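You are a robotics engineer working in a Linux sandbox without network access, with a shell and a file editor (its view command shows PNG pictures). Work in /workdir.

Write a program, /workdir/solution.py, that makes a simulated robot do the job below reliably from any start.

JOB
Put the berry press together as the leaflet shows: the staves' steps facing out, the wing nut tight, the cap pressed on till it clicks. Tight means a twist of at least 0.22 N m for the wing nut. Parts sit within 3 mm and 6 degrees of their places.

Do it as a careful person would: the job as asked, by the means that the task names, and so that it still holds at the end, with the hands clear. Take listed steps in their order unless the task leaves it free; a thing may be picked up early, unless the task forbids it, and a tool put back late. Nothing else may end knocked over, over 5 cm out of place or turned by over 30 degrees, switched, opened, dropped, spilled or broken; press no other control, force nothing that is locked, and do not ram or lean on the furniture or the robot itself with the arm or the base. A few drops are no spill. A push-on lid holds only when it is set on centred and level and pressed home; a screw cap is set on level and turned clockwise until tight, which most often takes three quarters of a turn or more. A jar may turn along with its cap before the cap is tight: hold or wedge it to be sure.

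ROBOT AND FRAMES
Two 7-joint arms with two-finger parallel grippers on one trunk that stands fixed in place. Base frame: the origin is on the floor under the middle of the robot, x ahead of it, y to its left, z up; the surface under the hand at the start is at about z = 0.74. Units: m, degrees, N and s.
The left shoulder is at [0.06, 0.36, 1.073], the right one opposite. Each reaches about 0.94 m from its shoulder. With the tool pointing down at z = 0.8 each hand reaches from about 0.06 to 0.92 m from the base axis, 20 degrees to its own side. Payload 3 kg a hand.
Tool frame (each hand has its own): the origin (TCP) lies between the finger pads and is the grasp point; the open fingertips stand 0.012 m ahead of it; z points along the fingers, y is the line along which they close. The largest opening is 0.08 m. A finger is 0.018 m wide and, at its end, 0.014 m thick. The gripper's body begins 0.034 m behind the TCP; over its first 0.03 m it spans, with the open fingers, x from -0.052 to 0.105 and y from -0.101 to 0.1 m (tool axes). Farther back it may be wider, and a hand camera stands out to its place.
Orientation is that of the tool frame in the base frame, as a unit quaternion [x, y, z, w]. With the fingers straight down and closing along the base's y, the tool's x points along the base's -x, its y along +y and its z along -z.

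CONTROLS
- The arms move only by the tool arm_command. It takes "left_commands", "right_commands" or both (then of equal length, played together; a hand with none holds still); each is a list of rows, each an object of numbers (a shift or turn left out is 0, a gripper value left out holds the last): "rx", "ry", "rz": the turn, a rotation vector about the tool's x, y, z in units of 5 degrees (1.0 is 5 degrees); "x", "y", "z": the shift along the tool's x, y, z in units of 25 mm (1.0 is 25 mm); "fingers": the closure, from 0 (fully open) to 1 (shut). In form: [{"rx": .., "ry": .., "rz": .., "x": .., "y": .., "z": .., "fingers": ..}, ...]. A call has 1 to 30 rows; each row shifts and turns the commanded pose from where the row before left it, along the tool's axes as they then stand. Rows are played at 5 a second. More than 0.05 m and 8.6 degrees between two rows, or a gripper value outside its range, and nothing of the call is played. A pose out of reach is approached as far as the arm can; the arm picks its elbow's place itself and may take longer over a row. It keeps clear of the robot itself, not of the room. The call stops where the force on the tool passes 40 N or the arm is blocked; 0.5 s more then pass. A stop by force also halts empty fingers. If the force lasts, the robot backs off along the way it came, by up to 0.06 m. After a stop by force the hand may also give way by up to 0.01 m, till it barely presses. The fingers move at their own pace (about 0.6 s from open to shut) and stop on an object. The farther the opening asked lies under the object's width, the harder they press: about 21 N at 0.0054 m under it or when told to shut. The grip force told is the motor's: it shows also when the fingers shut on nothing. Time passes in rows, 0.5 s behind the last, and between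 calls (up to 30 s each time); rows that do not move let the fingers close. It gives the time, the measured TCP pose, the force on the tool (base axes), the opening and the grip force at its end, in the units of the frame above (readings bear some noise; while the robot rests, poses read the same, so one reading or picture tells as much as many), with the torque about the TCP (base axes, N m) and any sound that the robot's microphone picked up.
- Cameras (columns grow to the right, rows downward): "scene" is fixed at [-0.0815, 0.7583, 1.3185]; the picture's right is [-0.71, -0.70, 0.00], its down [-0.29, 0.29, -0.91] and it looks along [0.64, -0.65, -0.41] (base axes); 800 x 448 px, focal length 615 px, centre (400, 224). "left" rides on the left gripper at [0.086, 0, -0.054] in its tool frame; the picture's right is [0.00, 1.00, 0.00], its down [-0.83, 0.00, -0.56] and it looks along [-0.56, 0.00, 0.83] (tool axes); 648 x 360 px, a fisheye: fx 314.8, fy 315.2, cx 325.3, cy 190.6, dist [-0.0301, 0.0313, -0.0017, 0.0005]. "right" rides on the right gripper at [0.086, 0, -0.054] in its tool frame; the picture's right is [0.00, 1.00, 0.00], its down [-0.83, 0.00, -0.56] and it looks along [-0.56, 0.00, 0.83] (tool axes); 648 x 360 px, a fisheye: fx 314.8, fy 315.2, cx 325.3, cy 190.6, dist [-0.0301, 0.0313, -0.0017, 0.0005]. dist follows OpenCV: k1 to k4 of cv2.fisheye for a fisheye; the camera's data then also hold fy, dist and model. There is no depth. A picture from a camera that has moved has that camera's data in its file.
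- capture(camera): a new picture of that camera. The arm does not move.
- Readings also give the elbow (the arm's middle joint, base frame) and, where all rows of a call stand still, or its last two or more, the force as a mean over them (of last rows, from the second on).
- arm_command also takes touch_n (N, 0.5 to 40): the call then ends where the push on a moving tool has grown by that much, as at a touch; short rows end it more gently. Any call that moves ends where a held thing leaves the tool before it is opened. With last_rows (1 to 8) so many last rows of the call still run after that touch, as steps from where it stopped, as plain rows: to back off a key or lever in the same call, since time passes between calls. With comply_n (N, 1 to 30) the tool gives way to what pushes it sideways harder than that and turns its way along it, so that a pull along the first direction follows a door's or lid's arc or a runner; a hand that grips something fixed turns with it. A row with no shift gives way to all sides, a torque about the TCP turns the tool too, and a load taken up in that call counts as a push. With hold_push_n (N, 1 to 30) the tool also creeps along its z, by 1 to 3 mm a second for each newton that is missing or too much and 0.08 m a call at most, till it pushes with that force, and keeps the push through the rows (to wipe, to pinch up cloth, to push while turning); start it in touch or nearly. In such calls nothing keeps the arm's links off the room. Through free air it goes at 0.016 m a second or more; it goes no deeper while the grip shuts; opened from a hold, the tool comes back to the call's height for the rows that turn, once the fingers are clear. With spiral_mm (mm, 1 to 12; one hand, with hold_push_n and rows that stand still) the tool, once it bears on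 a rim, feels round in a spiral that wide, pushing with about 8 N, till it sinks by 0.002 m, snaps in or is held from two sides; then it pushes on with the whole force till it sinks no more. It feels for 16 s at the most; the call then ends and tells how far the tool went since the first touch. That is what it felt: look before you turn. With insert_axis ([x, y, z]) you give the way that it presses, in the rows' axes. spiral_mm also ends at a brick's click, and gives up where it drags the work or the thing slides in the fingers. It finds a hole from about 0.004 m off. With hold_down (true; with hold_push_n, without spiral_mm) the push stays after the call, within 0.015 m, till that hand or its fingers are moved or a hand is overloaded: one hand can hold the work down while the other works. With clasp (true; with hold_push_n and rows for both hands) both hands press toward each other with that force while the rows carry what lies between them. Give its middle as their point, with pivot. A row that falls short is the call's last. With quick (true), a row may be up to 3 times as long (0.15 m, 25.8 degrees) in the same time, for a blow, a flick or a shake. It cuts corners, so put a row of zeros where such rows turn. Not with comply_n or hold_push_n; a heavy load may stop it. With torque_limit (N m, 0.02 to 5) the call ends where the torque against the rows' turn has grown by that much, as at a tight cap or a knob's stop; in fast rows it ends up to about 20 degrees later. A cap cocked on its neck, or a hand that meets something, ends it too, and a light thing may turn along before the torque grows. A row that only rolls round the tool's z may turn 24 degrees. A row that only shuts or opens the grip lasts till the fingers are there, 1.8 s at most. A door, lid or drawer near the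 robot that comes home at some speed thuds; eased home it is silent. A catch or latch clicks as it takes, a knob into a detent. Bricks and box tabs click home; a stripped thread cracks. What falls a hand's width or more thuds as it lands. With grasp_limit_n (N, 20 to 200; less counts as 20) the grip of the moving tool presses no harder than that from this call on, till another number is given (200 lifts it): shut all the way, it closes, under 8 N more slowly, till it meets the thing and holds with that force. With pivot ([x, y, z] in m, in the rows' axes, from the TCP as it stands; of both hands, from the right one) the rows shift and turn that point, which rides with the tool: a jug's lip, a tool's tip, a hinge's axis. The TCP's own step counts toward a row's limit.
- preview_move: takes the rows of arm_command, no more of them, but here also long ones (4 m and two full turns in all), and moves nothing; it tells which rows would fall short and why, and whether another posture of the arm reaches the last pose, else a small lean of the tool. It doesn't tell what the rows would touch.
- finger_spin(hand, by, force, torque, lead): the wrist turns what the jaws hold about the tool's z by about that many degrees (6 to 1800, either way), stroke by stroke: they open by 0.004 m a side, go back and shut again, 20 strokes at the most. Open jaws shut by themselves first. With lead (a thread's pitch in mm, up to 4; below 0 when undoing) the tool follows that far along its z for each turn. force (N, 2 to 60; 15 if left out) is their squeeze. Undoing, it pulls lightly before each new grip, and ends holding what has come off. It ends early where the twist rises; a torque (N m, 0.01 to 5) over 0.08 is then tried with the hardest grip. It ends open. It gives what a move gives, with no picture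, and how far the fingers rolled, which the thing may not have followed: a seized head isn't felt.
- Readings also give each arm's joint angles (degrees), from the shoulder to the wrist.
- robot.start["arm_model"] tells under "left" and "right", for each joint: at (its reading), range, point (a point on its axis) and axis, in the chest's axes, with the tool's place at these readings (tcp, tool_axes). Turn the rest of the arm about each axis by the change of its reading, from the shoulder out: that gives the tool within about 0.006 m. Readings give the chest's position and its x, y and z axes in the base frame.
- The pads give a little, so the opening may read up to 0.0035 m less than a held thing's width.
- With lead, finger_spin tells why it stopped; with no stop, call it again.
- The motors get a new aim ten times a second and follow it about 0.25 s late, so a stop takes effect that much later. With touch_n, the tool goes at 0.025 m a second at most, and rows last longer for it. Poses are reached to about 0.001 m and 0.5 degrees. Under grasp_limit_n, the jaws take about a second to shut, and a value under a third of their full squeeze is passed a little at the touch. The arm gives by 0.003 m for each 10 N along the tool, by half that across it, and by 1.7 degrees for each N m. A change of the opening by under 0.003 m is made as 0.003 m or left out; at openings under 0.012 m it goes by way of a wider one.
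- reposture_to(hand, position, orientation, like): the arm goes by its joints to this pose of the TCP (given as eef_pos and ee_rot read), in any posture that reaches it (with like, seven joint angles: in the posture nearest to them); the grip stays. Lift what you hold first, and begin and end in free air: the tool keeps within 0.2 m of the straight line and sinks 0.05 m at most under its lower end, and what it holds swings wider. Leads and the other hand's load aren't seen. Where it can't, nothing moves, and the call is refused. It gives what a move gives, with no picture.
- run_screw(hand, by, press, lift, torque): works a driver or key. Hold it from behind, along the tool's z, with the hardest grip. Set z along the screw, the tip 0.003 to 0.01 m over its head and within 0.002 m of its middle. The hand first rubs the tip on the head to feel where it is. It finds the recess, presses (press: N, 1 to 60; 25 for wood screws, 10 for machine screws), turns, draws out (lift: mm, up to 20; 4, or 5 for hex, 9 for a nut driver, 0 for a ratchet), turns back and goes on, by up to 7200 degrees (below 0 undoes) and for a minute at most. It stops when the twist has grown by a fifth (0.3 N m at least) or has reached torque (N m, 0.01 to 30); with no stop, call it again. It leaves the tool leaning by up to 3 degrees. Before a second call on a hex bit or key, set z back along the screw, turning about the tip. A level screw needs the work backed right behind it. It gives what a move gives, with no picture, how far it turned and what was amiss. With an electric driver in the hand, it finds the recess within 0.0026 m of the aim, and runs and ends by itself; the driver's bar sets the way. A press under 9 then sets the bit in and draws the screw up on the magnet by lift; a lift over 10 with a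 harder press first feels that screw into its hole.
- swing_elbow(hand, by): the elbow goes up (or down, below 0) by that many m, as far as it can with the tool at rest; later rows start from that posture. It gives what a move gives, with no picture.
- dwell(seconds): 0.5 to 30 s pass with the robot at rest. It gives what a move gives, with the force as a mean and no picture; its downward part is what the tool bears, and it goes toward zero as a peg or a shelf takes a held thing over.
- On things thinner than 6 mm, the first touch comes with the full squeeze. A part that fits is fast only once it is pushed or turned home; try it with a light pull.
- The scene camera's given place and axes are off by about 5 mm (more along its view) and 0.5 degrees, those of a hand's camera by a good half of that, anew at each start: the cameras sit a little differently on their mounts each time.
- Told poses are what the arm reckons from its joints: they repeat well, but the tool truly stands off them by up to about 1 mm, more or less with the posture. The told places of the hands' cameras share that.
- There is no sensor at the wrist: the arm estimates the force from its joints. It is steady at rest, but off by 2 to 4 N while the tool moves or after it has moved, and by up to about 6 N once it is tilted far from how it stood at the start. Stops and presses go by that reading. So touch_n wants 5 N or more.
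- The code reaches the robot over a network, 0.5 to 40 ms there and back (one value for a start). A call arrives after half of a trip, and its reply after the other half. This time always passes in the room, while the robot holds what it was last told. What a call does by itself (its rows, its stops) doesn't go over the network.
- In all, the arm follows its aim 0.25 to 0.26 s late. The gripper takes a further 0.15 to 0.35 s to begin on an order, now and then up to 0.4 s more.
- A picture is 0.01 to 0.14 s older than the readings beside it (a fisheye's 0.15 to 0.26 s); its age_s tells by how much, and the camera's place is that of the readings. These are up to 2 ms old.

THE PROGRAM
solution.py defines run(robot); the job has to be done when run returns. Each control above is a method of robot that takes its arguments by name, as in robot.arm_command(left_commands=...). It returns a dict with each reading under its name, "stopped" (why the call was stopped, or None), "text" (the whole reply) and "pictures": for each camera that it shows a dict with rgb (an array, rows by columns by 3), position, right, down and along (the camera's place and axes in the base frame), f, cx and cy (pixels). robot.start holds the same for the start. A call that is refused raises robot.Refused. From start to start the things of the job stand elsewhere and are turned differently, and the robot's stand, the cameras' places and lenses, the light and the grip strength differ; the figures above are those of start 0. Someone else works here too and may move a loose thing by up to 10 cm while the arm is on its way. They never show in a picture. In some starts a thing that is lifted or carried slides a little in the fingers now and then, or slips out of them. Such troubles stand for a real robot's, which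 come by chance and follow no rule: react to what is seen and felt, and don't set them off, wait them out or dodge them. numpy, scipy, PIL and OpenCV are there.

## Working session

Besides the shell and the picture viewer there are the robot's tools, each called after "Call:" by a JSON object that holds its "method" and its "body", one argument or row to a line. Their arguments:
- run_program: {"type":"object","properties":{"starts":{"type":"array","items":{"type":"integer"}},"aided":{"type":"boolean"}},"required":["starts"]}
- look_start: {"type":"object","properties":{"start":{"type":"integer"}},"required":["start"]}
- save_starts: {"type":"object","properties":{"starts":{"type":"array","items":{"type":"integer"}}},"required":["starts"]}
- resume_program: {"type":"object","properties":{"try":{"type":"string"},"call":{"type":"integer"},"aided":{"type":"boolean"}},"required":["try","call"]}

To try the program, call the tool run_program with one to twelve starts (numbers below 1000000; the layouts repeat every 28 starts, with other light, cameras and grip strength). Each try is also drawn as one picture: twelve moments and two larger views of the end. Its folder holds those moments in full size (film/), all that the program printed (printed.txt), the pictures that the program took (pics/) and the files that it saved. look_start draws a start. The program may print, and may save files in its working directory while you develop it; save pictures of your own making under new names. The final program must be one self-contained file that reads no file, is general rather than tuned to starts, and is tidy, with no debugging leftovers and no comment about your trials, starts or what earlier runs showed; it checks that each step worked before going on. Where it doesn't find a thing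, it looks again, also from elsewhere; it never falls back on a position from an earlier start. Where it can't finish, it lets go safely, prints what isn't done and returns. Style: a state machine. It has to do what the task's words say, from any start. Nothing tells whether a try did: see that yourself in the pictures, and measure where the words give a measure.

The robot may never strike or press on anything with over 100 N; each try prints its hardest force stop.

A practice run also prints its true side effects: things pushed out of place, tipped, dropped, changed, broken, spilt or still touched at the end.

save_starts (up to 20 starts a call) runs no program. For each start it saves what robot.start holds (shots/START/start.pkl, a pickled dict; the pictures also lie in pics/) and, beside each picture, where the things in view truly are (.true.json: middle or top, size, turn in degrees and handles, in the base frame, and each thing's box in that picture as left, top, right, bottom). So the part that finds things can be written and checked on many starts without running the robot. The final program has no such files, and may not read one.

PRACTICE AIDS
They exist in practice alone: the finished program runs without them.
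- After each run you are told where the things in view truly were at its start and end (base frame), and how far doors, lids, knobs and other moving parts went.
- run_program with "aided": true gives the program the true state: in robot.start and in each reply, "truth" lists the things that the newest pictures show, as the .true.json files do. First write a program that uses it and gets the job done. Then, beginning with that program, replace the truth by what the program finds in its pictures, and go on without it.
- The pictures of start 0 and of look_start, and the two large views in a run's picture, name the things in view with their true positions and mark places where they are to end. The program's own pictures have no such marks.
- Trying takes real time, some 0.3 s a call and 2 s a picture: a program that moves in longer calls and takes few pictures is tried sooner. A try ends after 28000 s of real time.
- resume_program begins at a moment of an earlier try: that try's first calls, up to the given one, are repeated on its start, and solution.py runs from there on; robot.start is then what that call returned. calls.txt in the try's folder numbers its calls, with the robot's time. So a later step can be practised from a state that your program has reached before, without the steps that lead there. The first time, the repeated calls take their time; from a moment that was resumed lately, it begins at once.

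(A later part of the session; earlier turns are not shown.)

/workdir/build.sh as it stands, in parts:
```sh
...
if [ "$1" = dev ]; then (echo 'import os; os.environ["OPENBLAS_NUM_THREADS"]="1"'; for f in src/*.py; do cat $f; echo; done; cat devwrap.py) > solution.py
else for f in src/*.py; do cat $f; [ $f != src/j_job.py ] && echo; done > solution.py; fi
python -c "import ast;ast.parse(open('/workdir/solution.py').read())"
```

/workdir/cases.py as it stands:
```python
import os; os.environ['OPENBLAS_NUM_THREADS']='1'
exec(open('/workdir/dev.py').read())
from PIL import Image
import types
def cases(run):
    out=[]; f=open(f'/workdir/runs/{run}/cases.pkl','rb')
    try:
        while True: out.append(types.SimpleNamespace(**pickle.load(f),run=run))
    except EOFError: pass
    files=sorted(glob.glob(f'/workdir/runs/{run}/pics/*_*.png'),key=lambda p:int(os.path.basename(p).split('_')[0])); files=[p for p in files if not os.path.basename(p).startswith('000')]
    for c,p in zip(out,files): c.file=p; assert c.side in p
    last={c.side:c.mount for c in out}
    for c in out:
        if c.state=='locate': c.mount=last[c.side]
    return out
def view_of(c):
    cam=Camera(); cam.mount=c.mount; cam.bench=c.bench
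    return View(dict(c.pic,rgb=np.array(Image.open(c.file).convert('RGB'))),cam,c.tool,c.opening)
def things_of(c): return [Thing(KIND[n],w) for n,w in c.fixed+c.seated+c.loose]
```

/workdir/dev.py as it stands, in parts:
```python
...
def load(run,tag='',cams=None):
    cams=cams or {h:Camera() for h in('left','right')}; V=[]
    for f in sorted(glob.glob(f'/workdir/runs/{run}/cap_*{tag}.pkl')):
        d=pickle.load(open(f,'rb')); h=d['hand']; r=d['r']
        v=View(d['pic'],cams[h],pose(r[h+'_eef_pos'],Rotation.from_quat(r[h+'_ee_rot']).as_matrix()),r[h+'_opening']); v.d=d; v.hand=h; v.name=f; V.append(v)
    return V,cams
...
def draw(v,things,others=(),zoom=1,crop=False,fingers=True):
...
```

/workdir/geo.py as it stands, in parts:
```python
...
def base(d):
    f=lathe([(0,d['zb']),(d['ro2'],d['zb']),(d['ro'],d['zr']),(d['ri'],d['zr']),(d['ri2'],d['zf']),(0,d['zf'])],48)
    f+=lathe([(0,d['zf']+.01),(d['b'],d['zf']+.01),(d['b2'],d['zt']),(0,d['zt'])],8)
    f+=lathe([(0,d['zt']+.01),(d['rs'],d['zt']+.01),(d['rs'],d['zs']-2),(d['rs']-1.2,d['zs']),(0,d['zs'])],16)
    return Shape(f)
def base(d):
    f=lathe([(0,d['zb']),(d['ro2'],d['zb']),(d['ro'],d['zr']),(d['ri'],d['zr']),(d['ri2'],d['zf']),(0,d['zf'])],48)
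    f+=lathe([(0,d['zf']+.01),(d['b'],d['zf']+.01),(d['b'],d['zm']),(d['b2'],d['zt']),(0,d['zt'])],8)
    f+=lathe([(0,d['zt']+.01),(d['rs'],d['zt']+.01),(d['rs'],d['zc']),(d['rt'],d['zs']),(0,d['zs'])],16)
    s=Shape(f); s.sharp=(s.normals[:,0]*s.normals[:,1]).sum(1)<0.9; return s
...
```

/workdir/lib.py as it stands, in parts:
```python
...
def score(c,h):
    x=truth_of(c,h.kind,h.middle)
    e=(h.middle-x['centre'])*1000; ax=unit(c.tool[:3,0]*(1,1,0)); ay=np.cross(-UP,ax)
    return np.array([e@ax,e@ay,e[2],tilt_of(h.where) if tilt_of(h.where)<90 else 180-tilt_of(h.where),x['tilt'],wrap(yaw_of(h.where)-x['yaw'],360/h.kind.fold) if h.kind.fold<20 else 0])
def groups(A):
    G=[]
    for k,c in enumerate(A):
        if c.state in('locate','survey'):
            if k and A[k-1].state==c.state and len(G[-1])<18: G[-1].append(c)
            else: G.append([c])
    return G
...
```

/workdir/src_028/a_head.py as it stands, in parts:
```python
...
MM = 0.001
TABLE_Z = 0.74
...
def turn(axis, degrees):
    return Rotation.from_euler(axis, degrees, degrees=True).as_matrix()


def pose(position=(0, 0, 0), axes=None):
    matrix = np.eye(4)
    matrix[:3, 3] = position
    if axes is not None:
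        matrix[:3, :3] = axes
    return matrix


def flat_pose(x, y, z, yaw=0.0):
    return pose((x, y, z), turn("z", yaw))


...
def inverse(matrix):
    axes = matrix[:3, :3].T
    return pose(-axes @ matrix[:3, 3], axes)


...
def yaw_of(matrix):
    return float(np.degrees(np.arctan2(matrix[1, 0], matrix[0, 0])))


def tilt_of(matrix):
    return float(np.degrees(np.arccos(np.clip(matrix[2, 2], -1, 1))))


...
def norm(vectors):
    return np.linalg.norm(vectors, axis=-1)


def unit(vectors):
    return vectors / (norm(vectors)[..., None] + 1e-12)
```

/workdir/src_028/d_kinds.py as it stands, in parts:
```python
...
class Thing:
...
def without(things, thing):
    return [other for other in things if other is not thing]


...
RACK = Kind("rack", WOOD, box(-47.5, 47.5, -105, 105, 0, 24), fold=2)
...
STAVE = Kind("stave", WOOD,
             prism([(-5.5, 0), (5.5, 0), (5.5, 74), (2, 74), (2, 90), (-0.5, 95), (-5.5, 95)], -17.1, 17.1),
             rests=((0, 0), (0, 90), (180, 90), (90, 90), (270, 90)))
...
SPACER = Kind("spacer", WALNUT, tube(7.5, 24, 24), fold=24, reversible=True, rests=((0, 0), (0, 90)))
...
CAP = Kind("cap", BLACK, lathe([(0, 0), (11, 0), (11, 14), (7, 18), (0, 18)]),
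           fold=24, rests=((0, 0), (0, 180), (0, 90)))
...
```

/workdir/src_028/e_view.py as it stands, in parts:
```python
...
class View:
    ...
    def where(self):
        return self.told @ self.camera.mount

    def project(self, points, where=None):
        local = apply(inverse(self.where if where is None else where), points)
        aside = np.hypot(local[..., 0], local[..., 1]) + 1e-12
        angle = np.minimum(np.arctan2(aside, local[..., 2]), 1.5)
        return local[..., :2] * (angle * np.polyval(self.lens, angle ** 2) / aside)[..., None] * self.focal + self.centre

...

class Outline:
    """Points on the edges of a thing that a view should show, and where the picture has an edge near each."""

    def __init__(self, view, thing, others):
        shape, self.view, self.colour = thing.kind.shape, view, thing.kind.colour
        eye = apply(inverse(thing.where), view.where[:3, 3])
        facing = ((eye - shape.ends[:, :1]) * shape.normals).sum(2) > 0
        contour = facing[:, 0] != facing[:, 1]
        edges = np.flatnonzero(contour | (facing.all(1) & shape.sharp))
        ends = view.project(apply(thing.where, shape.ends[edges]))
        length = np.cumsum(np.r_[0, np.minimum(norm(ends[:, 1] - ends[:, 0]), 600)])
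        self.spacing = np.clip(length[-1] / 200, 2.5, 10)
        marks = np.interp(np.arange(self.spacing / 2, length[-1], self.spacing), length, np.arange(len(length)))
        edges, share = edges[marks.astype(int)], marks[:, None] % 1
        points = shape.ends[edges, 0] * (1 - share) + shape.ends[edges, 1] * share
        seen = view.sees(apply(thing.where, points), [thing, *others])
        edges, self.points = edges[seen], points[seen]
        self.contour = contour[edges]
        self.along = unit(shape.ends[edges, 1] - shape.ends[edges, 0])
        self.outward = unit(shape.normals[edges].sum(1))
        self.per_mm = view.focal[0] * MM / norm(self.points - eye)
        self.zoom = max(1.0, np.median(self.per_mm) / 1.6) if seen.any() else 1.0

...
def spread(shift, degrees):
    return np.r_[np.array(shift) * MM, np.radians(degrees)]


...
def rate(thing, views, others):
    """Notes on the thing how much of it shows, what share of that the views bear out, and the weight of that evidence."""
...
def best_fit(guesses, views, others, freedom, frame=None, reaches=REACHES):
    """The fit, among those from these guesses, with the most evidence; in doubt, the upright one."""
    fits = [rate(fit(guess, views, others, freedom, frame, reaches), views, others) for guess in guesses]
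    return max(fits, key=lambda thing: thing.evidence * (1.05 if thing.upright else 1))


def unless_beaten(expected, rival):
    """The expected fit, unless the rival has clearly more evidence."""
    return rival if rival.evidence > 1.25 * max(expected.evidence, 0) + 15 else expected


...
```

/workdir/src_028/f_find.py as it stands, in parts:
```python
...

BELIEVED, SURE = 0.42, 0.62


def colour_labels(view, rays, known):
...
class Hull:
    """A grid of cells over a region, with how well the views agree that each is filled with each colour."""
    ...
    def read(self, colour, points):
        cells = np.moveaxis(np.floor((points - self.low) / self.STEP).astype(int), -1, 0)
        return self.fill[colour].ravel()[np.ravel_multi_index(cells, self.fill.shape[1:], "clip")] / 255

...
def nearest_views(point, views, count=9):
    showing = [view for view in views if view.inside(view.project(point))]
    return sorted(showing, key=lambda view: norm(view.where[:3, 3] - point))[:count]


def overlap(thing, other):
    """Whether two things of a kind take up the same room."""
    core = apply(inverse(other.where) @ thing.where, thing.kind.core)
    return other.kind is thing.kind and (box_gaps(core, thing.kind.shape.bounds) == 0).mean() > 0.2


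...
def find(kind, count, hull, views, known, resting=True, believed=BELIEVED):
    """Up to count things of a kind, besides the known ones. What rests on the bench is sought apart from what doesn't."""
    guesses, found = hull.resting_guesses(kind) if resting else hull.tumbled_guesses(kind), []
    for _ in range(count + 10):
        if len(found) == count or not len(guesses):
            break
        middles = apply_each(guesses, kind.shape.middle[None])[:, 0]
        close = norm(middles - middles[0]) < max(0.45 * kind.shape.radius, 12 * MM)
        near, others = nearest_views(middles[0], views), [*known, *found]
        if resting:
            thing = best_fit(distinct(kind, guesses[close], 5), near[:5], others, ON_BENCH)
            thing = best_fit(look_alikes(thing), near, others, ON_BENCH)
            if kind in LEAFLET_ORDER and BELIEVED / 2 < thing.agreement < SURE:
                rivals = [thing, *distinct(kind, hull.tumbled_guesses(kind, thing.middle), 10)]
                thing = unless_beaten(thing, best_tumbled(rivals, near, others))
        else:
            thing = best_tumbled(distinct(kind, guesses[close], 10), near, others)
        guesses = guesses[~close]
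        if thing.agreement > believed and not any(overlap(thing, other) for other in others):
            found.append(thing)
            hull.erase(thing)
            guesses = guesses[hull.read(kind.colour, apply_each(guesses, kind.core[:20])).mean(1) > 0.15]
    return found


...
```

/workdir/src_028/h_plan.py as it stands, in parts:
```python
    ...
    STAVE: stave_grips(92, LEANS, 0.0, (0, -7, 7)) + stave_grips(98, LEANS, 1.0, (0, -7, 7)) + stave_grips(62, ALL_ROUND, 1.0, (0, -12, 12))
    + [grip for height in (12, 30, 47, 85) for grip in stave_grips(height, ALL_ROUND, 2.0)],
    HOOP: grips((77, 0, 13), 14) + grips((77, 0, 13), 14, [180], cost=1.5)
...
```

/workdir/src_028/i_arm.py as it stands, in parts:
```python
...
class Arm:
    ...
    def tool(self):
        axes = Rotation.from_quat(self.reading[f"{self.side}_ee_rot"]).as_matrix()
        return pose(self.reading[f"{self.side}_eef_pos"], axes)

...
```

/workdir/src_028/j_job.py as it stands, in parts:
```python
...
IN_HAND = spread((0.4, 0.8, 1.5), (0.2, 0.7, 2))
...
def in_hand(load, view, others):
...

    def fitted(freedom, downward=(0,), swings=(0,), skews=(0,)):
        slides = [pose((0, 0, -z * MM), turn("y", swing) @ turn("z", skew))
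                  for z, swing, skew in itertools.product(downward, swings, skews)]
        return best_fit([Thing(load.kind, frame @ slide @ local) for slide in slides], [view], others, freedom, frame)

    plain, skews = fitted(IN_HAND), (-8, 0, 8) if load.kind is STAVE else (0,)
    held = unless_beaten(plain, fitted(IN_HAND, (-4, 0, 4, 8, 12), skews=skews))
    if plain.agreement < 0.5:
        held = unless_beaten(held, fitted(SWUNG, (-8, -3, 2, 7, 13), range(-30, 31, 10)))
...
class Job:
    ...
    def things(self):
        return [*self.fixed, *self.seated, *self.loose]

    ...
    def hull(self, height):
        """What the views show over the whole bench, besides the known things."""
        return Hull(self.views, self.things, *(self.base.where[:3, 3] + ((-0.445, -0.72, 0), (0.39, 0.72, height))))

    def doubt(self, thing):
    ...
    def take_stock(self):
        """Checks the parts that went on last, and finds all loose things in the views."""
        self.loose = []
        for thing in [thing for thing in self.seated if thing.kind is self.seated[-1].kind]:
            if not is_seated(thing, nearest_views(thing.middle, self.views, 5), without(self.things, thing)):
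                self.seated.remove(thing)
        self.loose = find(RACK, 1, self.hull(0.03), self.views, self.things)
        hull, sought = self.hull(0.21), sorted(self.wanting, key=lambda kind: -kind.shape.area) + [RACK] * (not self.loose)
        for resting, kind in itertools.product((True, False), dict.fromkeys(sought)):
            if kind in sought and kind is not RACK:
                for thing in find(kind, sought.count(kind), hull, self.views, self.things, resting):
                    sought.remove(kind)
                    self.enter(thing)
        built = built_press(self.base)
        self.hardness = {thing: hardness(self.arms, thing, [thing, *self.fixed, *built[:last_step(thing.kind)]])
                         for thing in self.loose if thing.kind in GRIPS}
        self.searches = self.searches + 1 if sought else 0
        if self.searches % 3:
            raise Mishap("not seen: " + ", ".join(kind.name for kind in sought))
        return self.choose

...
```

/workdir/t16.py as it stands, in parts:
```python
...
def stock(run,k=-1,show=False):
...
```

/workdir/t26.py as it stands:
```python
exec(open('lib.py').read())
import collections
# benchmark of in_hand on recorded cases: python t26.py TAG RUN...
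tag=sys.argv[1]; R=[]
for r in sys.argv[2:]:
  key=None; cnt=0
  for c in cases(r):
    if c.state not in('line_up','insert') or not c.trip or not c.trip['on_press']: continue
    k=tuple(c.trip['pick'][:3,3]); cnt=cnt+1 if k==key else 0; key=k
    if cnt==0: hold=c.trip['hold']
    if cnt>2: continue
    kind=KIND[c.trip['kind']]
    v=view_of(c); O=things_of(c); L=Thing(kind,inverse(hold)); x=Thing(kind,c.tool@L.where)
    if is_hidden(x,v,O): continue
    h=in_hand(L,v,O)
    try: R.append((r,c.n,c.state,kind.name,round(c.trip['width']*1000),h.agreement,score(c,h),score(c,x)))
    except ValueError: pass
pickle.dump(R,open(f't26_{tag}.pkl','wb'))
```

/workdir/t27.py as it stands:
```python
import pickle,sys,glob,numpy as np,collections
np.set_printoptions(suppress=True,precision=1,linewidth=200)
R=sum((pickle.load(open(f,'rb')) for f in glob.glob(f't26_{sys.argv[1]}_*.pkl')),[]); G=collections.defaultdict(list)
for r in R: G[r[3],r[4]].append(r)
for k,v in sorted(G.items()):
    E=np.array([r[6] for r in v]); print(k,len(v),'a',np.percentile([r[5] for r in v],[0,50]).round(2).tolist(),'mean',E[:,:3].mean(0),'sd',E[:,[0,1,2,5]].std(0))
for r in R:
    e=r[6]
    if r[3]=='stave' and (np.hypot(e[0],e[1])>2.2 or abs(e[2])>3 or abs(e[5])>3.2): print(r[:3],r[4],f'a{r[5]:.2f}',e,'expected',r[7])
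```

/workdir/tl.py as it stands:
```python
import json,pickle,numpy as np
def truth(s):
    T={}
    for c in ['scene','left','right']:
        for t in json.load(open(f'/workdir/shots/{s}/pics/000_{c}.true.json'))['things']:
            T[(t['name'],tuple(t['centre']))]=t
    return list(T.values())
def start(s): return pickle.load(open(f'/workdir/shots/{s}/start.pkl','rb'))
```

```bash
cd /workdir; python - <<'E'
p='src/e_view.py'; s=open(p).read()
s=s.replace("""        facing = ((eye - shape.ends[:, :1]) * shape.normals).sum(2) > 0
        contour = facing[:, 0] != facing[:, 1]
        edges = np.flatnonzero(contour | (facing.all(1) & shape.sharp))
""","""        facing = (unit(eye - shape.ends.mean(1, keepdims=True)) * shape.normals).sum(2)
        contour = (facing[:, 0] > 0) != (facing[:, 1] > 0)
        edges = np.flatnonzero(contour | ((facing > GRAZING).all(1) & shape.sharp))
""")
s=s.replace("""class Outline:""","""GRAZING = 0.08  # the two edges of a face that is seen more nearly edge-on look like one


class Outline:""")
open(p,'w').write(s)
p='src/j_job.py'; s=open(p).read()
s=s.replace("""    def fitted(freedom, downward=(0,), swings=(0,), skews=(0,)):
        slides = [pose((0, 0, -z * MM), turn("y", swing) @ turn("z", skew))
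                  for z, swing, skew in itertools.product(downward, swings, skews)]
        return best_fit([Thing(load.kind, frame @ slide @ local) for slide in slides], [view], others, freedom, frame)

    plain, skews = fitted(IN_HAND), (-8, 0, 8) if load.kind is STAVE else (0,)
    held = unless_beaten(plain, fitted(IN_HAND, (-4, 0, 4, 8, 12), skews=skews))
""","""    def fitted(freedom, downward=(0,), swings=(0,), rocks=((0, 0),)):
        slides = [pose((0, 0, -z * MM), turn("y", swing) @ turn("xz", rock))
                  for z, swing, rock in itertools.product(downward, swings, rocks)]
        return best_fit([Thing(load.kind, frame @ slide @ local) for slide in slides], [view], others, freedom, frame)

    plain = fitted(IN_HAND)
    held = unless_beaten(plain, fitted(IN_HAND, (-4, 0, 4, 8, 12)))
    if load.kind is STAVE and abs(local[1, 1]) > 0.7:  # it can rock on its narrow sides
        held = unless_beaten(held, fitted(ROCKED, (0, 4, 8), rocks=((0, -8), (0, 8), (-5, 0), (5, 0))))
""")
s=s.replace("SWUNG = ","ROCKED = spread((0.4, 0.8, 1.5), (2, 0.7, 2))\nSWUNG = ")
open(p,'w').write(s)
E
cat dev.py | head -20; export OPENBLAS_NUM_THREADS=1; ./build.sh
time (python t26.py new_a 028_start43 028_start45 028_start46 027_start37 027_start31 & python t26.py new_b 028_start47 028_start48 028_start51 027_start39 027_start33; wait); python t27.py new
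```

```text
import glob,pickle,time,sys
for _f in sorted(glob.glob('/workdir/src/*.py')): exec(compile(open(_f).read(),_f,'exec'))
np.set_printoptions(suppress=True,precision=2,linewidth=200)
from mont import mont
def load(run,tag='',cams=None):
    cams=cams or {h:Camera() for h in('left','right')}; V=[]
    for f in sorted(glob.glob(f'/workdir/runs/{run}/cap_*{tag}.pkl')):
        d=pickle.load(open(f,'rb')); h=d['hand']; r=d['r']
        v=View(d['pic'],cams[h],pose(r[h+'_eef_pos'],Rotation.from_quat(r[h+'_ee_rot']).as_matrix()),r[h+'_opening']); v.d=d; v.hand=h; v.name=f; V.append(v)
    return V,cams
PAL=np.array([(128,128,128),(0,0,255),(255,0,0),(255,160,0),(160,0,200),(255,255,0),(0,200,0)],float)
def labels(v): return (np.tensordot(v.colours.astype(np.float32)/255,PAL,(0,0))).clip(0,255).astype(np.uint8)
def draw(v,things,others=(),zoom=1,crop=False,fingers=True):
    im=cv2.resize(v.image.clip(0,255).astype(np.uint8),None,fx=zoom,fy=zoom,interpolation=cv2.INTER_CUBIC); ps=[]
    for t in things:
        o=Outline(v,t,[x for x in [*things,*others] if x is not t]+(v.fingers if fingers else []))
        if not len(o.points): continue
        p=np.round((v.project(apply(t.where,o.points))+.5)*zoom-.5).astype(int); ps.append(p); im[p[:,1],p[:,0]]=(0,255,255)
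        if zoom>1: im[p[:,1]+1,p[:,0]]=im[p[:,1],p[:,0]+1]=(0,255,255)
    if crop and ps:
('cap', 22) 18 a [0.68, 0.76] mean [-0.6  0.2  1.4] sd [0.8 0.8 0.8 0. ]
('pressing plate', 32) 20 a [0.75, 0.81] mean [ 0.  -0.   1.2] sd [0.9 0.8 0.7 0. ]
('socket ring', 18) 20 a [0.69, 0.8] mean [-1.  -0.2  1.3] sd [0.5 0.6 0.5 0.5]
('spacer', 48) 40 a [0.65, 0.72] mean [-0.1  0.   0.2] sd [1.  0.8 0.4 0. ]
('stave', 8) 34 a [0.56, 0.85] mean [ 0.1 -0.2  1.4] sd [1.3 0.7 1.5 1.2]
('stave', 34) 102 a [0.62, 0.77] mean [-0.5  0.1  0.8] sd [0.6 0.8 0.7 0.5]
('top hoop', 14) 20 a [0.53, 0.73] mean [-0.9 -0.1  0.3] sd [0.7 0.5 1.3 0.4]
('washer', 38) 18 a [0.79, 0.82] mean [-0.2  0.3  1.5] sd [0.9 0.8 0.4 0. ]
('wing nut', 32) 16 a [0.58, 0.7] mean [-0.3  0.4  0.5] sd [1.  0.7 1.  0.7]
('wing nut', 68) 2 a [0.7, 0.7] mean [-1.1  0.4  0.7] sd [0.1 0.1 0.1 0. ]
('028_start51', 230, 'line_up') 8 a0.67 [ 0.3 -0.6  1.2  1.2  2.  -4. ] expected [-0.4 -3.   0.6  0.3  2.  -1.1]
('028_start51', 232, 'insert') 8 a0.74 [ 6.  -1.1  3.5 11.1  1.  -3.9] expected [-0.2 -3.1 -0.1  0.7  1.  -0.4]
('028_start43', 894, 'line_up') 8 a0.88 [-0.5  0.1  6.2  0.1  0.  -0.1] expected [-0.5  0.4  2.3  0.1  0.  -0.1]
('028_start43', 896, 'insert') 8 a0.81 [-0.3  0.   6.1  0.2  0.  -0.7] expected [-0.3  0.5  2.   0.2  0.  -0.5]
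real	0m43.302s
user	1m21.582s
sys	0m0.874s
```

```bash
cd /workdir; grep -B4 -A8 '#894 lin' runs/028_start43/log.txt | cut -c1-150; cat > t28.py <<'E'
exec(open('lib.py').read())
r,n=sys.argv[1].split(':'); c=[c for c in cases(r) if c.n==int(n)][0]
v=view_of(c); k=KIND[c.trip['kind']]; O=things_of(c); L=Thing(k,inverse(c.trip['hold']))
frame = flat_pose(*v.tool[:3, 3], yaw_of(v.tool)); local = inverse(frame) @ v.tool @ L.where
ims=[]
for z in (-4,0,4,8):
    h=best_fit([Thing(k,frame@pose((0,0,-z*MM))@local)],[v],O,IN_HAND,frame); print(z,h.agreement,h.evidence,score(c,h))
    if z in(-4,0): ims.append(draw(v,[h],O,zoom=2)[:,400:900])
Image.fromarray(np.hstack(ims)).save('o.png')
E
python t28.py 028_start43:894
```

```text
  take_stock #884 t1892.9 rack:0.71 pres:0.81 top :0.70 stav:0.79([554.5 273.6 757.1] tilt90) spac:0.77 spac:0.74 wing:0.67 wash:0.72 cap:0.70
choose #884 t1892.9 stave [554.5 273.6 757.1] left w8 l60 z85 c11.5 cpu0.9
  approach #889 t1921.4 e[-1.3  0.2  0.1] dy0 tilt90/90 true[555. 274. 757.] h115
  pick #891 t1928.9 op7.6
    #894 lin in_hand a0.89 seen[-0.1  0.2 -0.1] 0 true slide[ 0.5  0.4 -2.3] tilt0/0 err[-0.6 -0.3  2.2] dy-0
    #896 ins in_hand a0.84 seen[0.  0.3 0.2] 0 true slide[ 0.3  0.5 -2. ] tilt0/0 err[-0.3 -0.2  2.2] dy-1
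    #898 let in_hand a0.82 seen[-0.   0.4  0.7] 0 true slide[ 0.2  0.  -2.6] tilt0/0 err[-0.2  0.4  3.3] dy-1 ERR
    #901 seated stave True a0.78 sh1.00 d[-1.   0.1 -0.3] 1.8 e[ 0.7  0.7 -0.5] dy2 tilt0/0 true[718.   9. 827.]
choose #901 t1949.6 top hoop [ 891.9 -276.8  749. ] right w14 l0 z14 c3.2 cpu0.6
  approach #907 t1964.6 e[ 0.9 -1.5  0. ] dy0 tilt0/0 true[ 891. -275.  749.] h115
  pick #909 t1971.9 op13.5
  SABOTAGE top hoop 2 [ 822.  -243.8  874. ] None
  recover #911 t1974.5 
-4 0.8811476196156528 177.5375374412251 [-0.5  0.1  6.2  0.1  0.  -0.1]
0 0.8850512144184595 101.2657697383877 [-0.6  0.3  2.1  0.1  0.  -0.2]
4 0.8651138682352694 87.82822438790372 [-0.6  0.5 -1.8  0.2  0.  -0.1]
8 0.84230262374035 33.7315618797606 [-0.9  0.7 -6.7  0.2  0.  -0. ]
```

View /workdir/o.png

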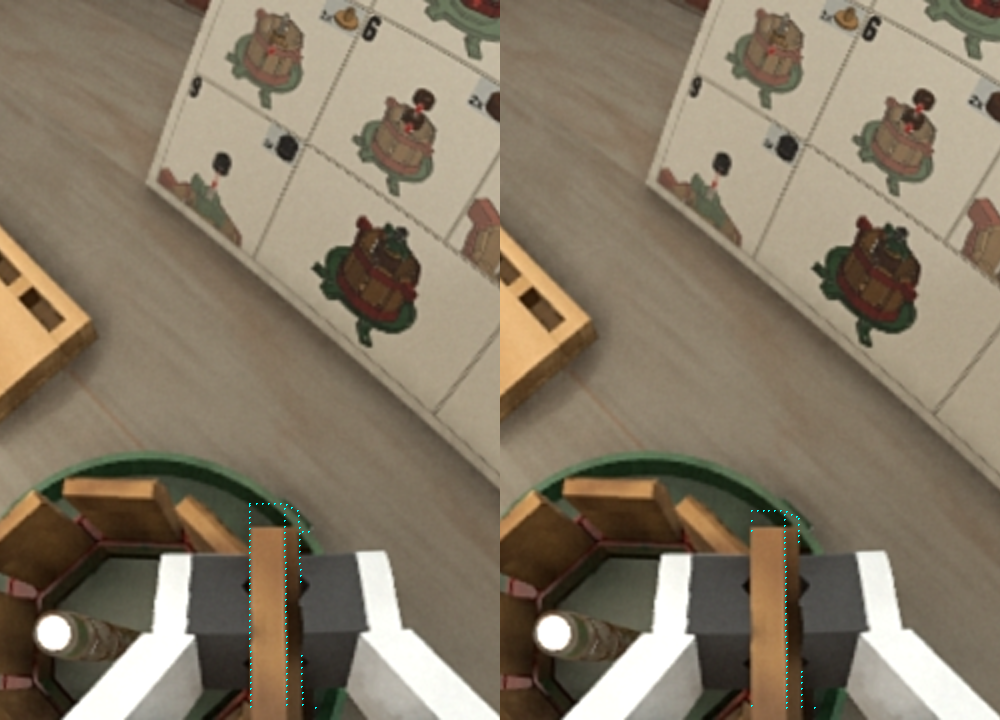

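```bash
cd /workdir; python - <<'E'
def sub(p,a,b):
    s=open(p).read(); assert s.count(a)==1,(p,a,s.count(a)); open(p,'w').write(s.replace(a,b))
sub('src/e_view.py','''    """The expected fit, unless the rival has clearly more evidence."""
    return rival if rival.evidence > 1.25 * max(expected.evidence, 0) + 15 else expected
''','''    """The expected fit, unless the rival agrees better and has clearly more evidence."""
    beaten = rival.agreement > expected.agreement and rival.evidence > 1.25 * max(expected.evidence, 0) + 15
    return rival if beaten else expected
''')
sub('src/h_plan.py',"(12, 30, 47, 85)","(12, 30, 47, 90)")
sub('src/j_job.py','''        """What the views show over the whole bench, besides the known things."""
        return Hull(self.views, self.things, *(self.base.where[:3, 3] + ((-0.445, -0.72, 0), (0.39, 0.72, height))))
''','''        """What the views show over the bench as far as the arms reach, besides the known things."""
        x, y = self.base.where[:2, 3]
        return Hull(self.views, self.things, (x - 0.445, y - 0.72, TABLE_Z), (1.03, y + 0.72, TABLE_Z + height))
''')
sub('src/j_job.py','''        """Checks the parts that went on last, and finds all loose things in the views."""
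        self.loose = []
        for thing in [thing for thing in self.seated if thing.kind is self.seated[-1].kind]:
''','''        """Checks the seated parts that nothing holds down yet, and finds all loose things in the views."""
        self.loose = []
        for thing in self.seated[1:] if self.seated and self.seated[-1].kind is STAVE else self.seated[-1:]:
''')
E
grep -B3 -A14 DRAG runs/028_start47/log.txt | cut -c1-220 | head -60; cat t9.py; cat t16.py
```

```text
    #400 seated stave True a0.58 sh1.00 d[ 0.2 -1.9  1.2] 2.0 e[-1.4  1.9 -0.5] dy-1 tilt0/0 true[625.  48. 827.]
    #400 seated stave True a0.62 sh1.00 d[-0.7  0.7  0.8] 1.5 e[ 0.3 -0.8 -0.5] dy-1 tilt0/0 true[718.  90. 827.]
  take_stock #400 t855.8 rack:0.62 pres:0.83 top :0.67 stav:0.69 stav:0.73([578.2 139.1 745.5] tilt90) stav:0.72 spac:0.70 spac:0.76 wing:0.69 wash:0.73 cap:0.54
choose #400 t855.8 stave DRAG [578.2 139.1 745.5] left w0 l90 z50 c-3.3 cpu25.1
  approach #405 t894.3 e[-0.4 -0.1  0.5] dy151 tilt90/90 true[579. 139. 745.] h107
    # 407  the force on the tool changed by as much as   [579.  141.1 763.6] F [0.8, -0.5, 0.5] T [0.08, 0.1, 0.19] op 0.0
  drag #410 t914.8 
  survey #449 t975.0 
    #449 seated stave True a0.68 sh1.00 d[-0.8  0.4  0.5] 1.1 e[ 0.   0.4 -0.5] dy-1 tilt0/0 true[679. 105. 827.]
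    #449 seated stave True a0.62 sh1.00 d[1.6 0.1 0.1] 1.7 e[-1.8  0.4 -0.5] dy-1 tilt0/0 true[681.  -6. 827.]
    #449 seated stave True a0.71 sh1.00 d[0.8 1.3 0.6] 1.7 e[-0.4 -1.  -0.5] dy-1 tilt0/0 true[735.  51. 827.]
    #449 seated stave True a0.58 sh1.00 d[-0.  -1.7  1. ] 1.8 e[-1.4  1.9 -0.5] dy-1 tilt0/0 true[625.  48. 827.]
    #449 seated stave True a0.70 sh1.00 d[-0.5  0.8  1.6] 1.3 e[ 0.3 -0.8 -0.5] dy-1 tilt0/0 true[718.  90. 827.]
  take_stock #449 t975.0 rack:0.64 pres:0.80 top :0.67 stav:0.68 stav:0.81([408.2 -29.3 745.5] tilt90) stav:0.70 spac:0.74 spac:0.77 wing:0.71 wash:0.78 cap:0.55
choose #449 t975.0 stave STAGE [408.2 -29.3 745.5] left w34 l50 z62 c7.4 cpu3.6
  approach #454 t1003.4 e[-0.5  0.4  0.5] dy152 tilt90/90 true[409. -30. 745.] h115
  pick #456 t1010.7 op33.3
    #459 lin in_hand a0.83 seen[-0.1  1.1  0.6] 0 true slide[-0.3  0.3  0.8] tilt0/0 err[ 0.2  0.8 -0.2] dy1
import os; os.environ['OPENBLAS_NUM_THREADS']='1'
exec(open('dev.py').read())
import tl,types
robot=types.SimpleNamespace(start=tl.start(0))
def settle(t):
    k=t.kind; best=None
    for tw in same_poses(k):
        A=(t.where@tw)[:3,:3]
        for r in k.rests:
            a=np.arccos(np.clip(A[2]@r[2],-1,1))
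            if best is None or a<best[0]-1e-6: best=(a,A,r)
    a,A,r=best; t.where=k.resting(Rotation.from_rotvec(unit(np.cross(A@r[2],UP))*a).as_matrix()@A,*t.middle[:2])
def desc(p):
    g=p.grip; t=p.thing
    if not p.goal: return f"{t.kind.name[:3]}-DRAG:{p.arm.side[0]} l{180-tilt_of(p.pick):.0f} {((p.target-t.where)[:2,3]*1000).round()}"
    return f"{t.kind.name[:3]}{'' if p.goal.on_press else '-STAGE%.0f'%tilt_of(p.target)}:{p.arm.side[0]} w{g.width*1000:.0f} l{180-tilt_of(g.tool):.0f} z{g.tool[2,3]*1000:.0f} c{p.cost:.1f}"
def hard(J):
    built=built_press(J.base); J.hardness={t:hardness(J.arms,t,[t,*J.fixed,*built[:last_step(t.kind)]]) for t in J.loose if t.kind in GRIPS}
def step(J):
    J.choose(); p=J.trip; t=p.thing; d=desc(p); J.loose.remove(t); t.where=p.target
    if p.goal and p.goal.on_press: J.seated.append(t); J.tried=[]
    else: J.loose.append(t); settle(t); hard(J)
    return d
def job(K):
    J=Job(robot); J.base=K[0]; J.fixed=K[:3]; J.loose=K[3:]; J.tight=True; return J
def dry(K,name,upto=0,brief=True):
    J=job(K); t0=time.time(); hard(J); out=[]
    while len(J.wanting)>upto and J.trips<25:
        try: d=step(J)
        except Mishap as m: out.append(f'STUCK {m} {[(t.middle*1000).round() for t in J.loose if t.kind is J.wanting[0]]}'); break
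        if not brief or '-' in d[:5] or (J.trip.cost>6 and d[:3]!='soc'): out.append(d)
    print(name,J.trips,'|'.join(out),round(time.time()-t0),flush=True); return J
def wld(s): return [Thing(KIND[n],w) for n,w in pickle.load(open(f'/workdir/world{s}.pkl','rb'))[1]]
if __name__=='__main__':
  for s in sys.argv[1:]: dry(wld(s),s)
exec(open('lib.py').read())
def stock(run,k=-1,show=False):
    C=cases(run); G=groups(C)[k]; c=G[-1]
    J=Job(types.SimpleNamespace(start=tl.start(0))); K=things_of(c); J.base=K[0]; J.fixed=K[:3]; J.seated=K[3:3+len(c.seated)]; J.views=[view_of(g) for g in G]
    global hardness; hardness=lambda *a:0
    T=list({(x['name'],tuple(np.round(x['centre'],2))):x for g in G for x in g.truth}.values()); t0=time.time()
    try: J.take_stock()
    except Mishap as m: print(m)
    print(run,round(time.time()-t0,1),'s'); used=set()
    for t in J.loose:
        if t.kind is RACK: print(f' rack{t.agreement:.2f}',end=''); continue
        x=min([x for x in T if x['name']==NAME[t.kind]],key=lambda x:norm(np.array(x['centre'])-t.middle),default=None)
        if x is None: print(' GHOST',t.kind.name,t.middle*1000,t.agreement); continue
        e=norm(t.middle-x['centre'])*1000; dt=tilt_of(t.where)-x['tilt']
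        if t.kind.reversible: dt=min(abs(dt),abs(180-tilt_of(t.where)-x['tilt']))
        bad=e>3 or abs(dt)>4
        print(f" {t.kind.name[:4]}{t.agreement:.2f}"+(f"/t{x['tilt']}" if x['tilt'] else '')+('' if t.on_bench else 'N')+(f"[BAD e{e:.0f} dt{dt:.0f} {np.array(x['centre'])*1000}]" if bad else ''),end='')
        used.add(id(x))
    print()
    for x in T:
        if id(x) not in used and x['name'] in NAME.values() and all(norm(s.middle-x['centre'])>.005 for s in J.things): print('  MISSED',x['name'],x['centre'],x['tilt'])
    return J
if __name__=='__main__':
    for r in sys.argv[1:]: stock(*r.split(':')[:1],*map(int,r.split(':')[1:]))
```

```bash
cd /workdir; export OPENBLAS_NUM_THREADS=1; cat > t29.py <<'E'
exec(open('t16.py').read().split("if __name__")[0])
import io,contextlib
for r in sys.argv[1:]:
    n=len(groups(cases(r)))
    for k in range(1,n):
        b=io.StringIO()
        with contextlib.redirect_stdout(b): J=stock(r,k)
        t=b.getvalue()
        print(r,k,'ok' if not any(w in t for w in('BAD','GHOST','MISSED','not seen')) else t.replace('\n',' ')[:400],flush=True)
E
(timeout 560 python t29.py 028_start46 028_start45 028_start51 > o1.txt 2>&1 & timeout 560 python t29.py 028_start43 028_start47 028_start48 > o2.txt 2>&1; wait); grep -c ' ok' o1.txt o2.txt; grep -hv ' ok$' o1.txt o2.txt
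```

```text
o1.txt:32
o2.txt:35
028_start46 17 028_start46 10.8 s  rack0.64 wing0.69 wash0.77 cap0.71 spac0.62N[BAD e687 dt18 [ 680. -100.  847.]] 
028_start46 18 028_start46 11.6 s  rack0.66 wing0.68 wash0.74 cap0.73 spac0.49N[BAD e686 dt18 [ 680. -100.  847.]] 
028_start46 19 028_start46 10.9 s  rack0.69 wing0.69 wash0.79 cap0.42[BAD e414 dt180 [ 695. -446.  749.]] spac0.52N[BAD e684 dt18 [ 680. -100.  847.]] 
028_start43 9 028_start43 13.5 s  rack0.70 pres0.76 top 0.66 stav0.67 stav0.66 stav0.70 spac0.73 spac0.73 wing0.70 wash0.69[BAD e3 dt0 [ 707. -438.  744.]] cap0.64 
028_start43 17 028_start43 8.8 s  rack0.71 wing0.66[BAD e3 dt0 [ 647. -286.  750.]] cap0.64 
```

```bash
cd /workdir; export OPENBLAS_NUM_THREADS=1; cat > t30.py <<'E'
exec(open('t16.py').read().split("if __name__")[0])
ims=[]
for k in (17,19):
    J=stock('028_start46',k)
    for t in J.loose:
        if t.kind in(SPACER,CAP):
            print(t.kind.name,t.middle*1000,tilt_of(t.where),t.agreement,t.evidence,t.shown,len(nearest_views(t.middle,J.views)))
            if t.agreement<.63:
                for v in nearest_views(t.middle,J.views)[:3]:
                    im=draw(v,[t],without(J.things,t)); p=v.project(t.middle).astype(int); y0=int(np.clip(p[1]-70,0,360-140)); x0=int(np.clip(p[0]-70,0,648-140)); ims.append(cv2.resize(im[y0:y0+140,x0:x0+140],None,fx=2,fy=2))
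while len(ims)%3: ims.append(0*ims[0])
Image.fromarray(np.vstack([np.hstack(ims[i:i+3]) for i in range(0,len(ims),3)])).save('o.png')
E
python t30.py
```

```text
028_start46 11.2 s
 rack0.64 wing0.69 wash0.77 cap0.71 spac0.62N[BAD e687 dt18 [ 680. -100.  847.]]
cap [ 696.9 -445.5  749. ] 8.537736462515939e-07 0.7099469975063142 270.19416824393295 1.0 7
spacer [1008.  -702.9  820.9] 162.3218848176147 0.6216863325832235 41.81922323581905 0.75 2
028_start46 11.7 s
 rack0.69 wing0.69 wash0.79 cap0.42[BAD e414 dt180 [ 695. -446.  749.]] spac0.52N[BAD e684 dt18 [ 680. -100.  847.]]
cap [676.6 -32.5 749. ] 179.99999914622634 0.42461172501964567 4.515479993190756 0.359375 9
spacer [1005.1 -700.8  823.4] 162.22613332007293 0.5165088561170316 27.604879154921527 0.7631578947368421 2
```

View /workdir/o.png

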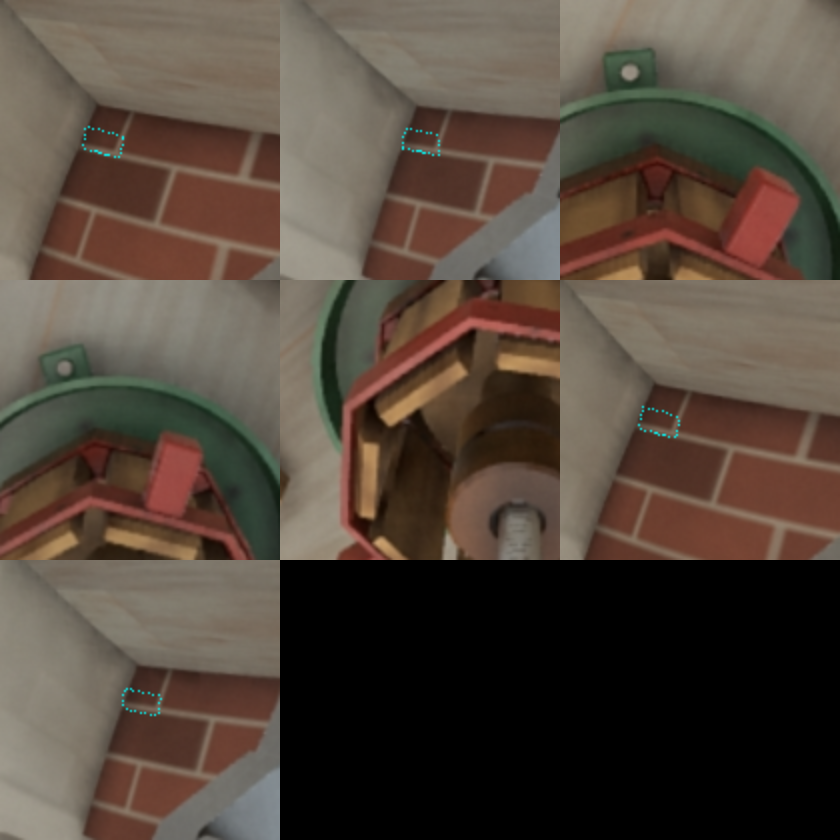

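```bash
cd /workdir; export OPENBLAS_NUM_THREADS=1; cat > t31.py <<'E'
exec(open('lib.py').read())
import collections
S=collections.defaultdict(list)
for r in sys.argv[1:]:
    C=cases(r); G=groups(C)
    for g in G[1::2]:
        n=g[-1].n; f=f'runs/{r}/world_{n:03d}.pkl'
        if not os.path.exists(f): continue
        W=pickle.load(open(f,'rb')); K=[Thing(KIND[a],w) for x in W for a,w in x]; V=[view_of(c) for c in g]
        T=[x for c in g for x in c.truth]
        for t in K[3+len(W[1]):]:
            rate(t,nearest_views(t.middle,V),without(K,t))
            good=t.kind is RACK or any(x['name']==NAME[t.kind] and norm(x['centre']-t.middle)<.006 for x in T)
            S[t.kind.name,good].append((round(t.evidence),round(t.agreement,2),round(t.shown,2),r[-2:],n))
for k,v in sorted(S.items()): print(k,len(v),[tuple(map(str,x)) for x in sorted(v)[:3]],sorted(v)[len(v)//2][0])
E
python t31.py 028_start4{3,5,6} > o1.txt & python t31.py 028_start{47,48,51} 027_start41 > o2.txt; wait; cat o1.txt o2.txt | tr -d "'"
```

```text
(cap, True) 24 [(254, 0.75, 1.0, 46, 1192), (265, 0.59, 1.0, 45, 554), (267, 0.59, 1.0, 45, 324)] 342
(pressing plate, True) 20 [(1314, 0.8, 0.89, 43, 207), (1320, 0.81, 0.87, 43, 88), (1323, 0.81, 0.89, 43, 312)] 1499
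(rack, True) 24 [(1316, 0.57, 1.0, 46, 851), (1442, 0.62, 1.0, 45, 736), (1461, 0.6, 1.0, 46, 289)] 1597
(socket ring, True) 4 [(2845, 0.62, 0.93, 43, 88), (4265, 0.64, 0.93, 46, 87), (4304, 0.64, 0.93, 46, 289)] 4304
(spacer, False) 2 [(22, 0.47, 0.74, 46, 1117), (25, 0.52, 0.77, 46, 1192)] 25
(spacer, True) 40 [(382, 0.8, 1.0, 45, 148), (495, 0.72, 1.0, 43, 613), (543, 0.77, 1.0, 43, 769)] 690
(stave, True) 86 [(473, 0.67, 1.0, 45, 148), (475, 0.71, 1.0, 46, 289), (476, 0.71, 1.0, 46, 404)] 772
(top hoop, True) 19 [(2300, 0.67, 0.96, 43, 312), (2310, 0.68, 0.95, 43, 465), (2333, 0.66, 0.95, 43, 613)] 2530
(washer, True) 22 [(309, 0.78, 1.0, 46, 1192), (349, 0.77, 1.0, 46, 1117), (410, 0.68, 1.0, 43, 769)] 449
(wing nut, True) 24 [(300, 0.68, 0.92, 46, 1192), (334, 0.68, 0.92, 46, 1117), (453, 0.66, 0.97, 45, 426)] 553
(cap, True) 24 [(239, 0.54, 1.0, 47, 400), (252, 0.55, 1.0, 47, 505), (254, 0.56, 1.0, 47, 110)] 302
(pressing plate, True) 20 [(1379, 0.77, 0.93, 41, 726), (1383, 0.77, 0.93, 41, 487), (1388, 0.77, 0.93, 41, 965)] 1770
(rack, True) 24 [(1533, 0.61, 1.0, 47, 662), (1548, 0.63, 1.0, 51, 403), (1575, 0.63, 1.0, 47, 110)] 1689
(socket ring, True) 1 [(2420, 0.63, 0.88, 48, 87)] 2420
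(spacer, True) 43 [(472, 0.71, 1.0, 47, 255), (492, 0.7, 1.0, 47, 400), (492, 0.77, 1.0, 51, 403)] 701
(stave, True) 64 [(363, 0.68, 1.0, 41, 846), (367, 0.68, 1.0, 41, 247), (368, 0.67, 1.0, 41, 726)] 827
(top hoop, True) 19 [(2370, 0.69, 0.92, 41, 726), (2388, 0.68, 0.92, 41, 846), (2568, 0.72, 0.92, 41, 965)] 2965
(washer, True) 22 [(383, 0.67, 1.0, 41, 965), (390, 0.67, 1.0, 41, 487), (396, 0.68, 1.0, 41, 726)] 566
(wing nut, True) 23 [(553, 0.67, 0.96, 41, 367), (569, 0.68, 0.96, 41, 247), (571, 0.68, 0.96, 41, 846)] 722
```

```bash
cd /workdir; python - <<'E'
def sub(p,a,b):
    s=open(p).read(); assert s.count(a)==1,(p,a,s.count(a)); open(p,'w').write(s.replace(a,b))
sub('src/f_find.py',"BELIEVED, SURE = 0.42, 0.62\n","BELIEVED, SURE = 0.42, 0.62\nLEAST_EVIDENCE = 60\n")
sub('src/f_find.py',"""        if thing.agreement > believed and not any(overlap(thing, other) for other in others):
""","""        borne_out = thing.agreement > believed and thing.evidence > LEAST_EVIDENCE
        if borne_out and not any(overlap(thing, other) for other in others):
""")
E
grep -n '.\{121,\}' src/*.py; python -m pyflakes --version; python -m pycodestyle --version; grep -h locate runs/02[78]*/log.txt | cut -c1-100
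```

```text
src/c_chain.py:37:    return [pose(point, tool_axes(yaw)) for point, yaw in zip(np.linspace(start, end, count), np.linspace(first_yaw, last_yaw, count))]
src/e_view.py:49:        return local[..., :2] * (angle * np.polyval(self.lens, angle ** 2) / aside)[..., None] * self.focal + self.centre
src/e_view.py:141:        self.offsets = steps[best + 2] + np.clip(0.25 * (before - after) / np.minimum(before - 2 * top + after, -1e-6), -1, 1)
src/e_view.py:183:    """The thing, moved till its edges match the views. Freedom is the likely error in the frame (else about its middle)."""
src/e_view.py:209:    """Notes on the thing how much of it shows, what share of that the views bear out, and the weight of that evidence."""
src/f_find.py:150:    """Up to count things of a kind, besides the known ones. What rests on the bench is sought apart from what doesn't."""
src/g_room.py:70:    """Ways from one pose to another, the plainest first: bowed upward, drawn toward the robot, with the tool righted."""
src/h_plan.py:21:    return [Grip(pose(np.array(point) * MM, tool_axes(yaw, lean)), width * MM, cost + abs(cant) / 3, pose(axes=turn("x", cant)))
src/h_plan.py:37:    STAVE: stave_grips(92, LEANS, 0.0, (0, -7, 7)) + stave_grips(98, LEANS, 1.0, (0, -7, 7)) + stave_grips(62, ALL_ROUND, 1.0, (0, -12, 12))
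src/h_plan.py:40:    + [grip for wall in (45, 90, 135) for grip in grips(heading(wall) * 61 + 13 * UP, 3, (wall + 90, wall - 90), cost=2.0)],
src/h_plan.py:65:    """Poses that a part may be put at, each at a cost. It is lined up at hover over one, and let go between the drops."""
src/h_plan.py:75:        sockets = [seated[0].where @ flat_pose(0, 0, 0, yaw) @ pose((55.5 * MM, 0, 4 * MM)) for yaw in range(0, 360, 45)]
src/h_plan.py:102:            fall = min(np.degrees(np.arccos(np.clip(axes[2] @ twin[:3, :3].T @ rest[2], -1, 1))) for twin in same_poses(kind))
src/h_plan.py:116:    spots = apply(base.where, [(x, y, 0.02) for x in np.arange(-0.3, -0.04, 0.025) for y in np.arange(-0.5, 0.51, 0.025)])
src/h_plan.py:179:    """Costs, arms, grips and the tool's poses for taking a thing, the likeliest first, while they cost under worth()."""
src/h_plan.py:188:        trials += [(strain + grip.cost, arm, grip, tools) for strain, grip, tools in zip(strains, GRIPS[thing.kind], picks)]
src/h_plan.py:248:        shifts += list(itertools.takewhile(lambda shift: room.gap_to(shifted(thing.where, shift), inner, near) > 0, way))[2::3]
src/h_plan.py:283:    starts = sorted(((cost, arm, tool) for arm in arms for cost, tool in zip(costs + arm.chain.strain(tools, LIFT), tools)
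src/j_job.py:14:    """The held part as the view shows it. One view can't tell a shift along its rays, so the plainest slide is taken."""
src/j_job.py:188:        base = max((rate(fit(twin, views[:4], [], ON_BENCH), views, []) for twin in twins), key=lambda twin: twin.evidence)
src/j_job.py:190:        base = rate(fit(Thing(BASE, raised(bases[0].where, TABLE_Z - bases[0].where[2, 3])), views, [], ON_BENCH), views, [])
src/j_job.py:213:        hull, sought = self.hull(0.21), sorted(self.wanting, key=lambda kind: -kind.shape.area) + [RACK] * (not self.loose)
src/j_job.py:290:            options = sorted(way(thing), key=lambda trip: trip.cost + 2 * max(0, sum(map(trip.is_like, self.tried)) - 1))
src/j_job.py:456:        """One clockwise stroke of up to about half a turn. The nut is tight when it is down and stalls twice running."""
  locate #40 t64.2 [681.  -49.1 740. ] 0.0 a0.72 leaf[196.7  26.3   0. ]
  locate #39 t63.0 [679.8  50.3 740. ] -0.1 a0.71 leaf[198.6  42.7   0. ]
  locate #40 t64.2 [680.7  -0.8 740. ] -0.0 a0.68 leaf[205.2  32.4   0. ]
  locate #40 t64.6 [680.4 -50.4 740. ] 0.1 a0.74 leaf[188.8  20.3   0. ]
  locate #40 t64.2 [ 680.2 -100.   740. ] 0.0 a0.73 leaf[200.4  32.8   0. ]
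  locate #40 t64.0 [680.8 -99.8 740. ] 0.1 a0.70 leaf[185.5 106.    0. ]
  locate #40 t65.3 [679.5  48.9 740. ] 0.0 a0.70 leaf[202.   31.6   0. ]
  locate #39 t62.6 [681.4   0.1 740. ] -0.0 a0.67 leaf[206.6  28.1   0. ]
  locate #40 t63.6 [ 680.8 -100.   740. ] 0.1 a0.76 leaf[197.   17.1   0. ]
  locate #39 t64.4 [679.1  49.9 740. ] 0.1 a0.68 leaf[202.2  37.7   0. ]
  locate #40 t64.0 [680.2 -49.8 740. ] -0.1 a0.74 leaf[194.6  30.1   0. ]
  locate #39 t63.6 [679.9  49.7 740. ] -0.1 a0.72 leaf[202.7  25.2   0. ]
python3.13: No module named pyflakes
python3.13: No module named pycodestyle
```

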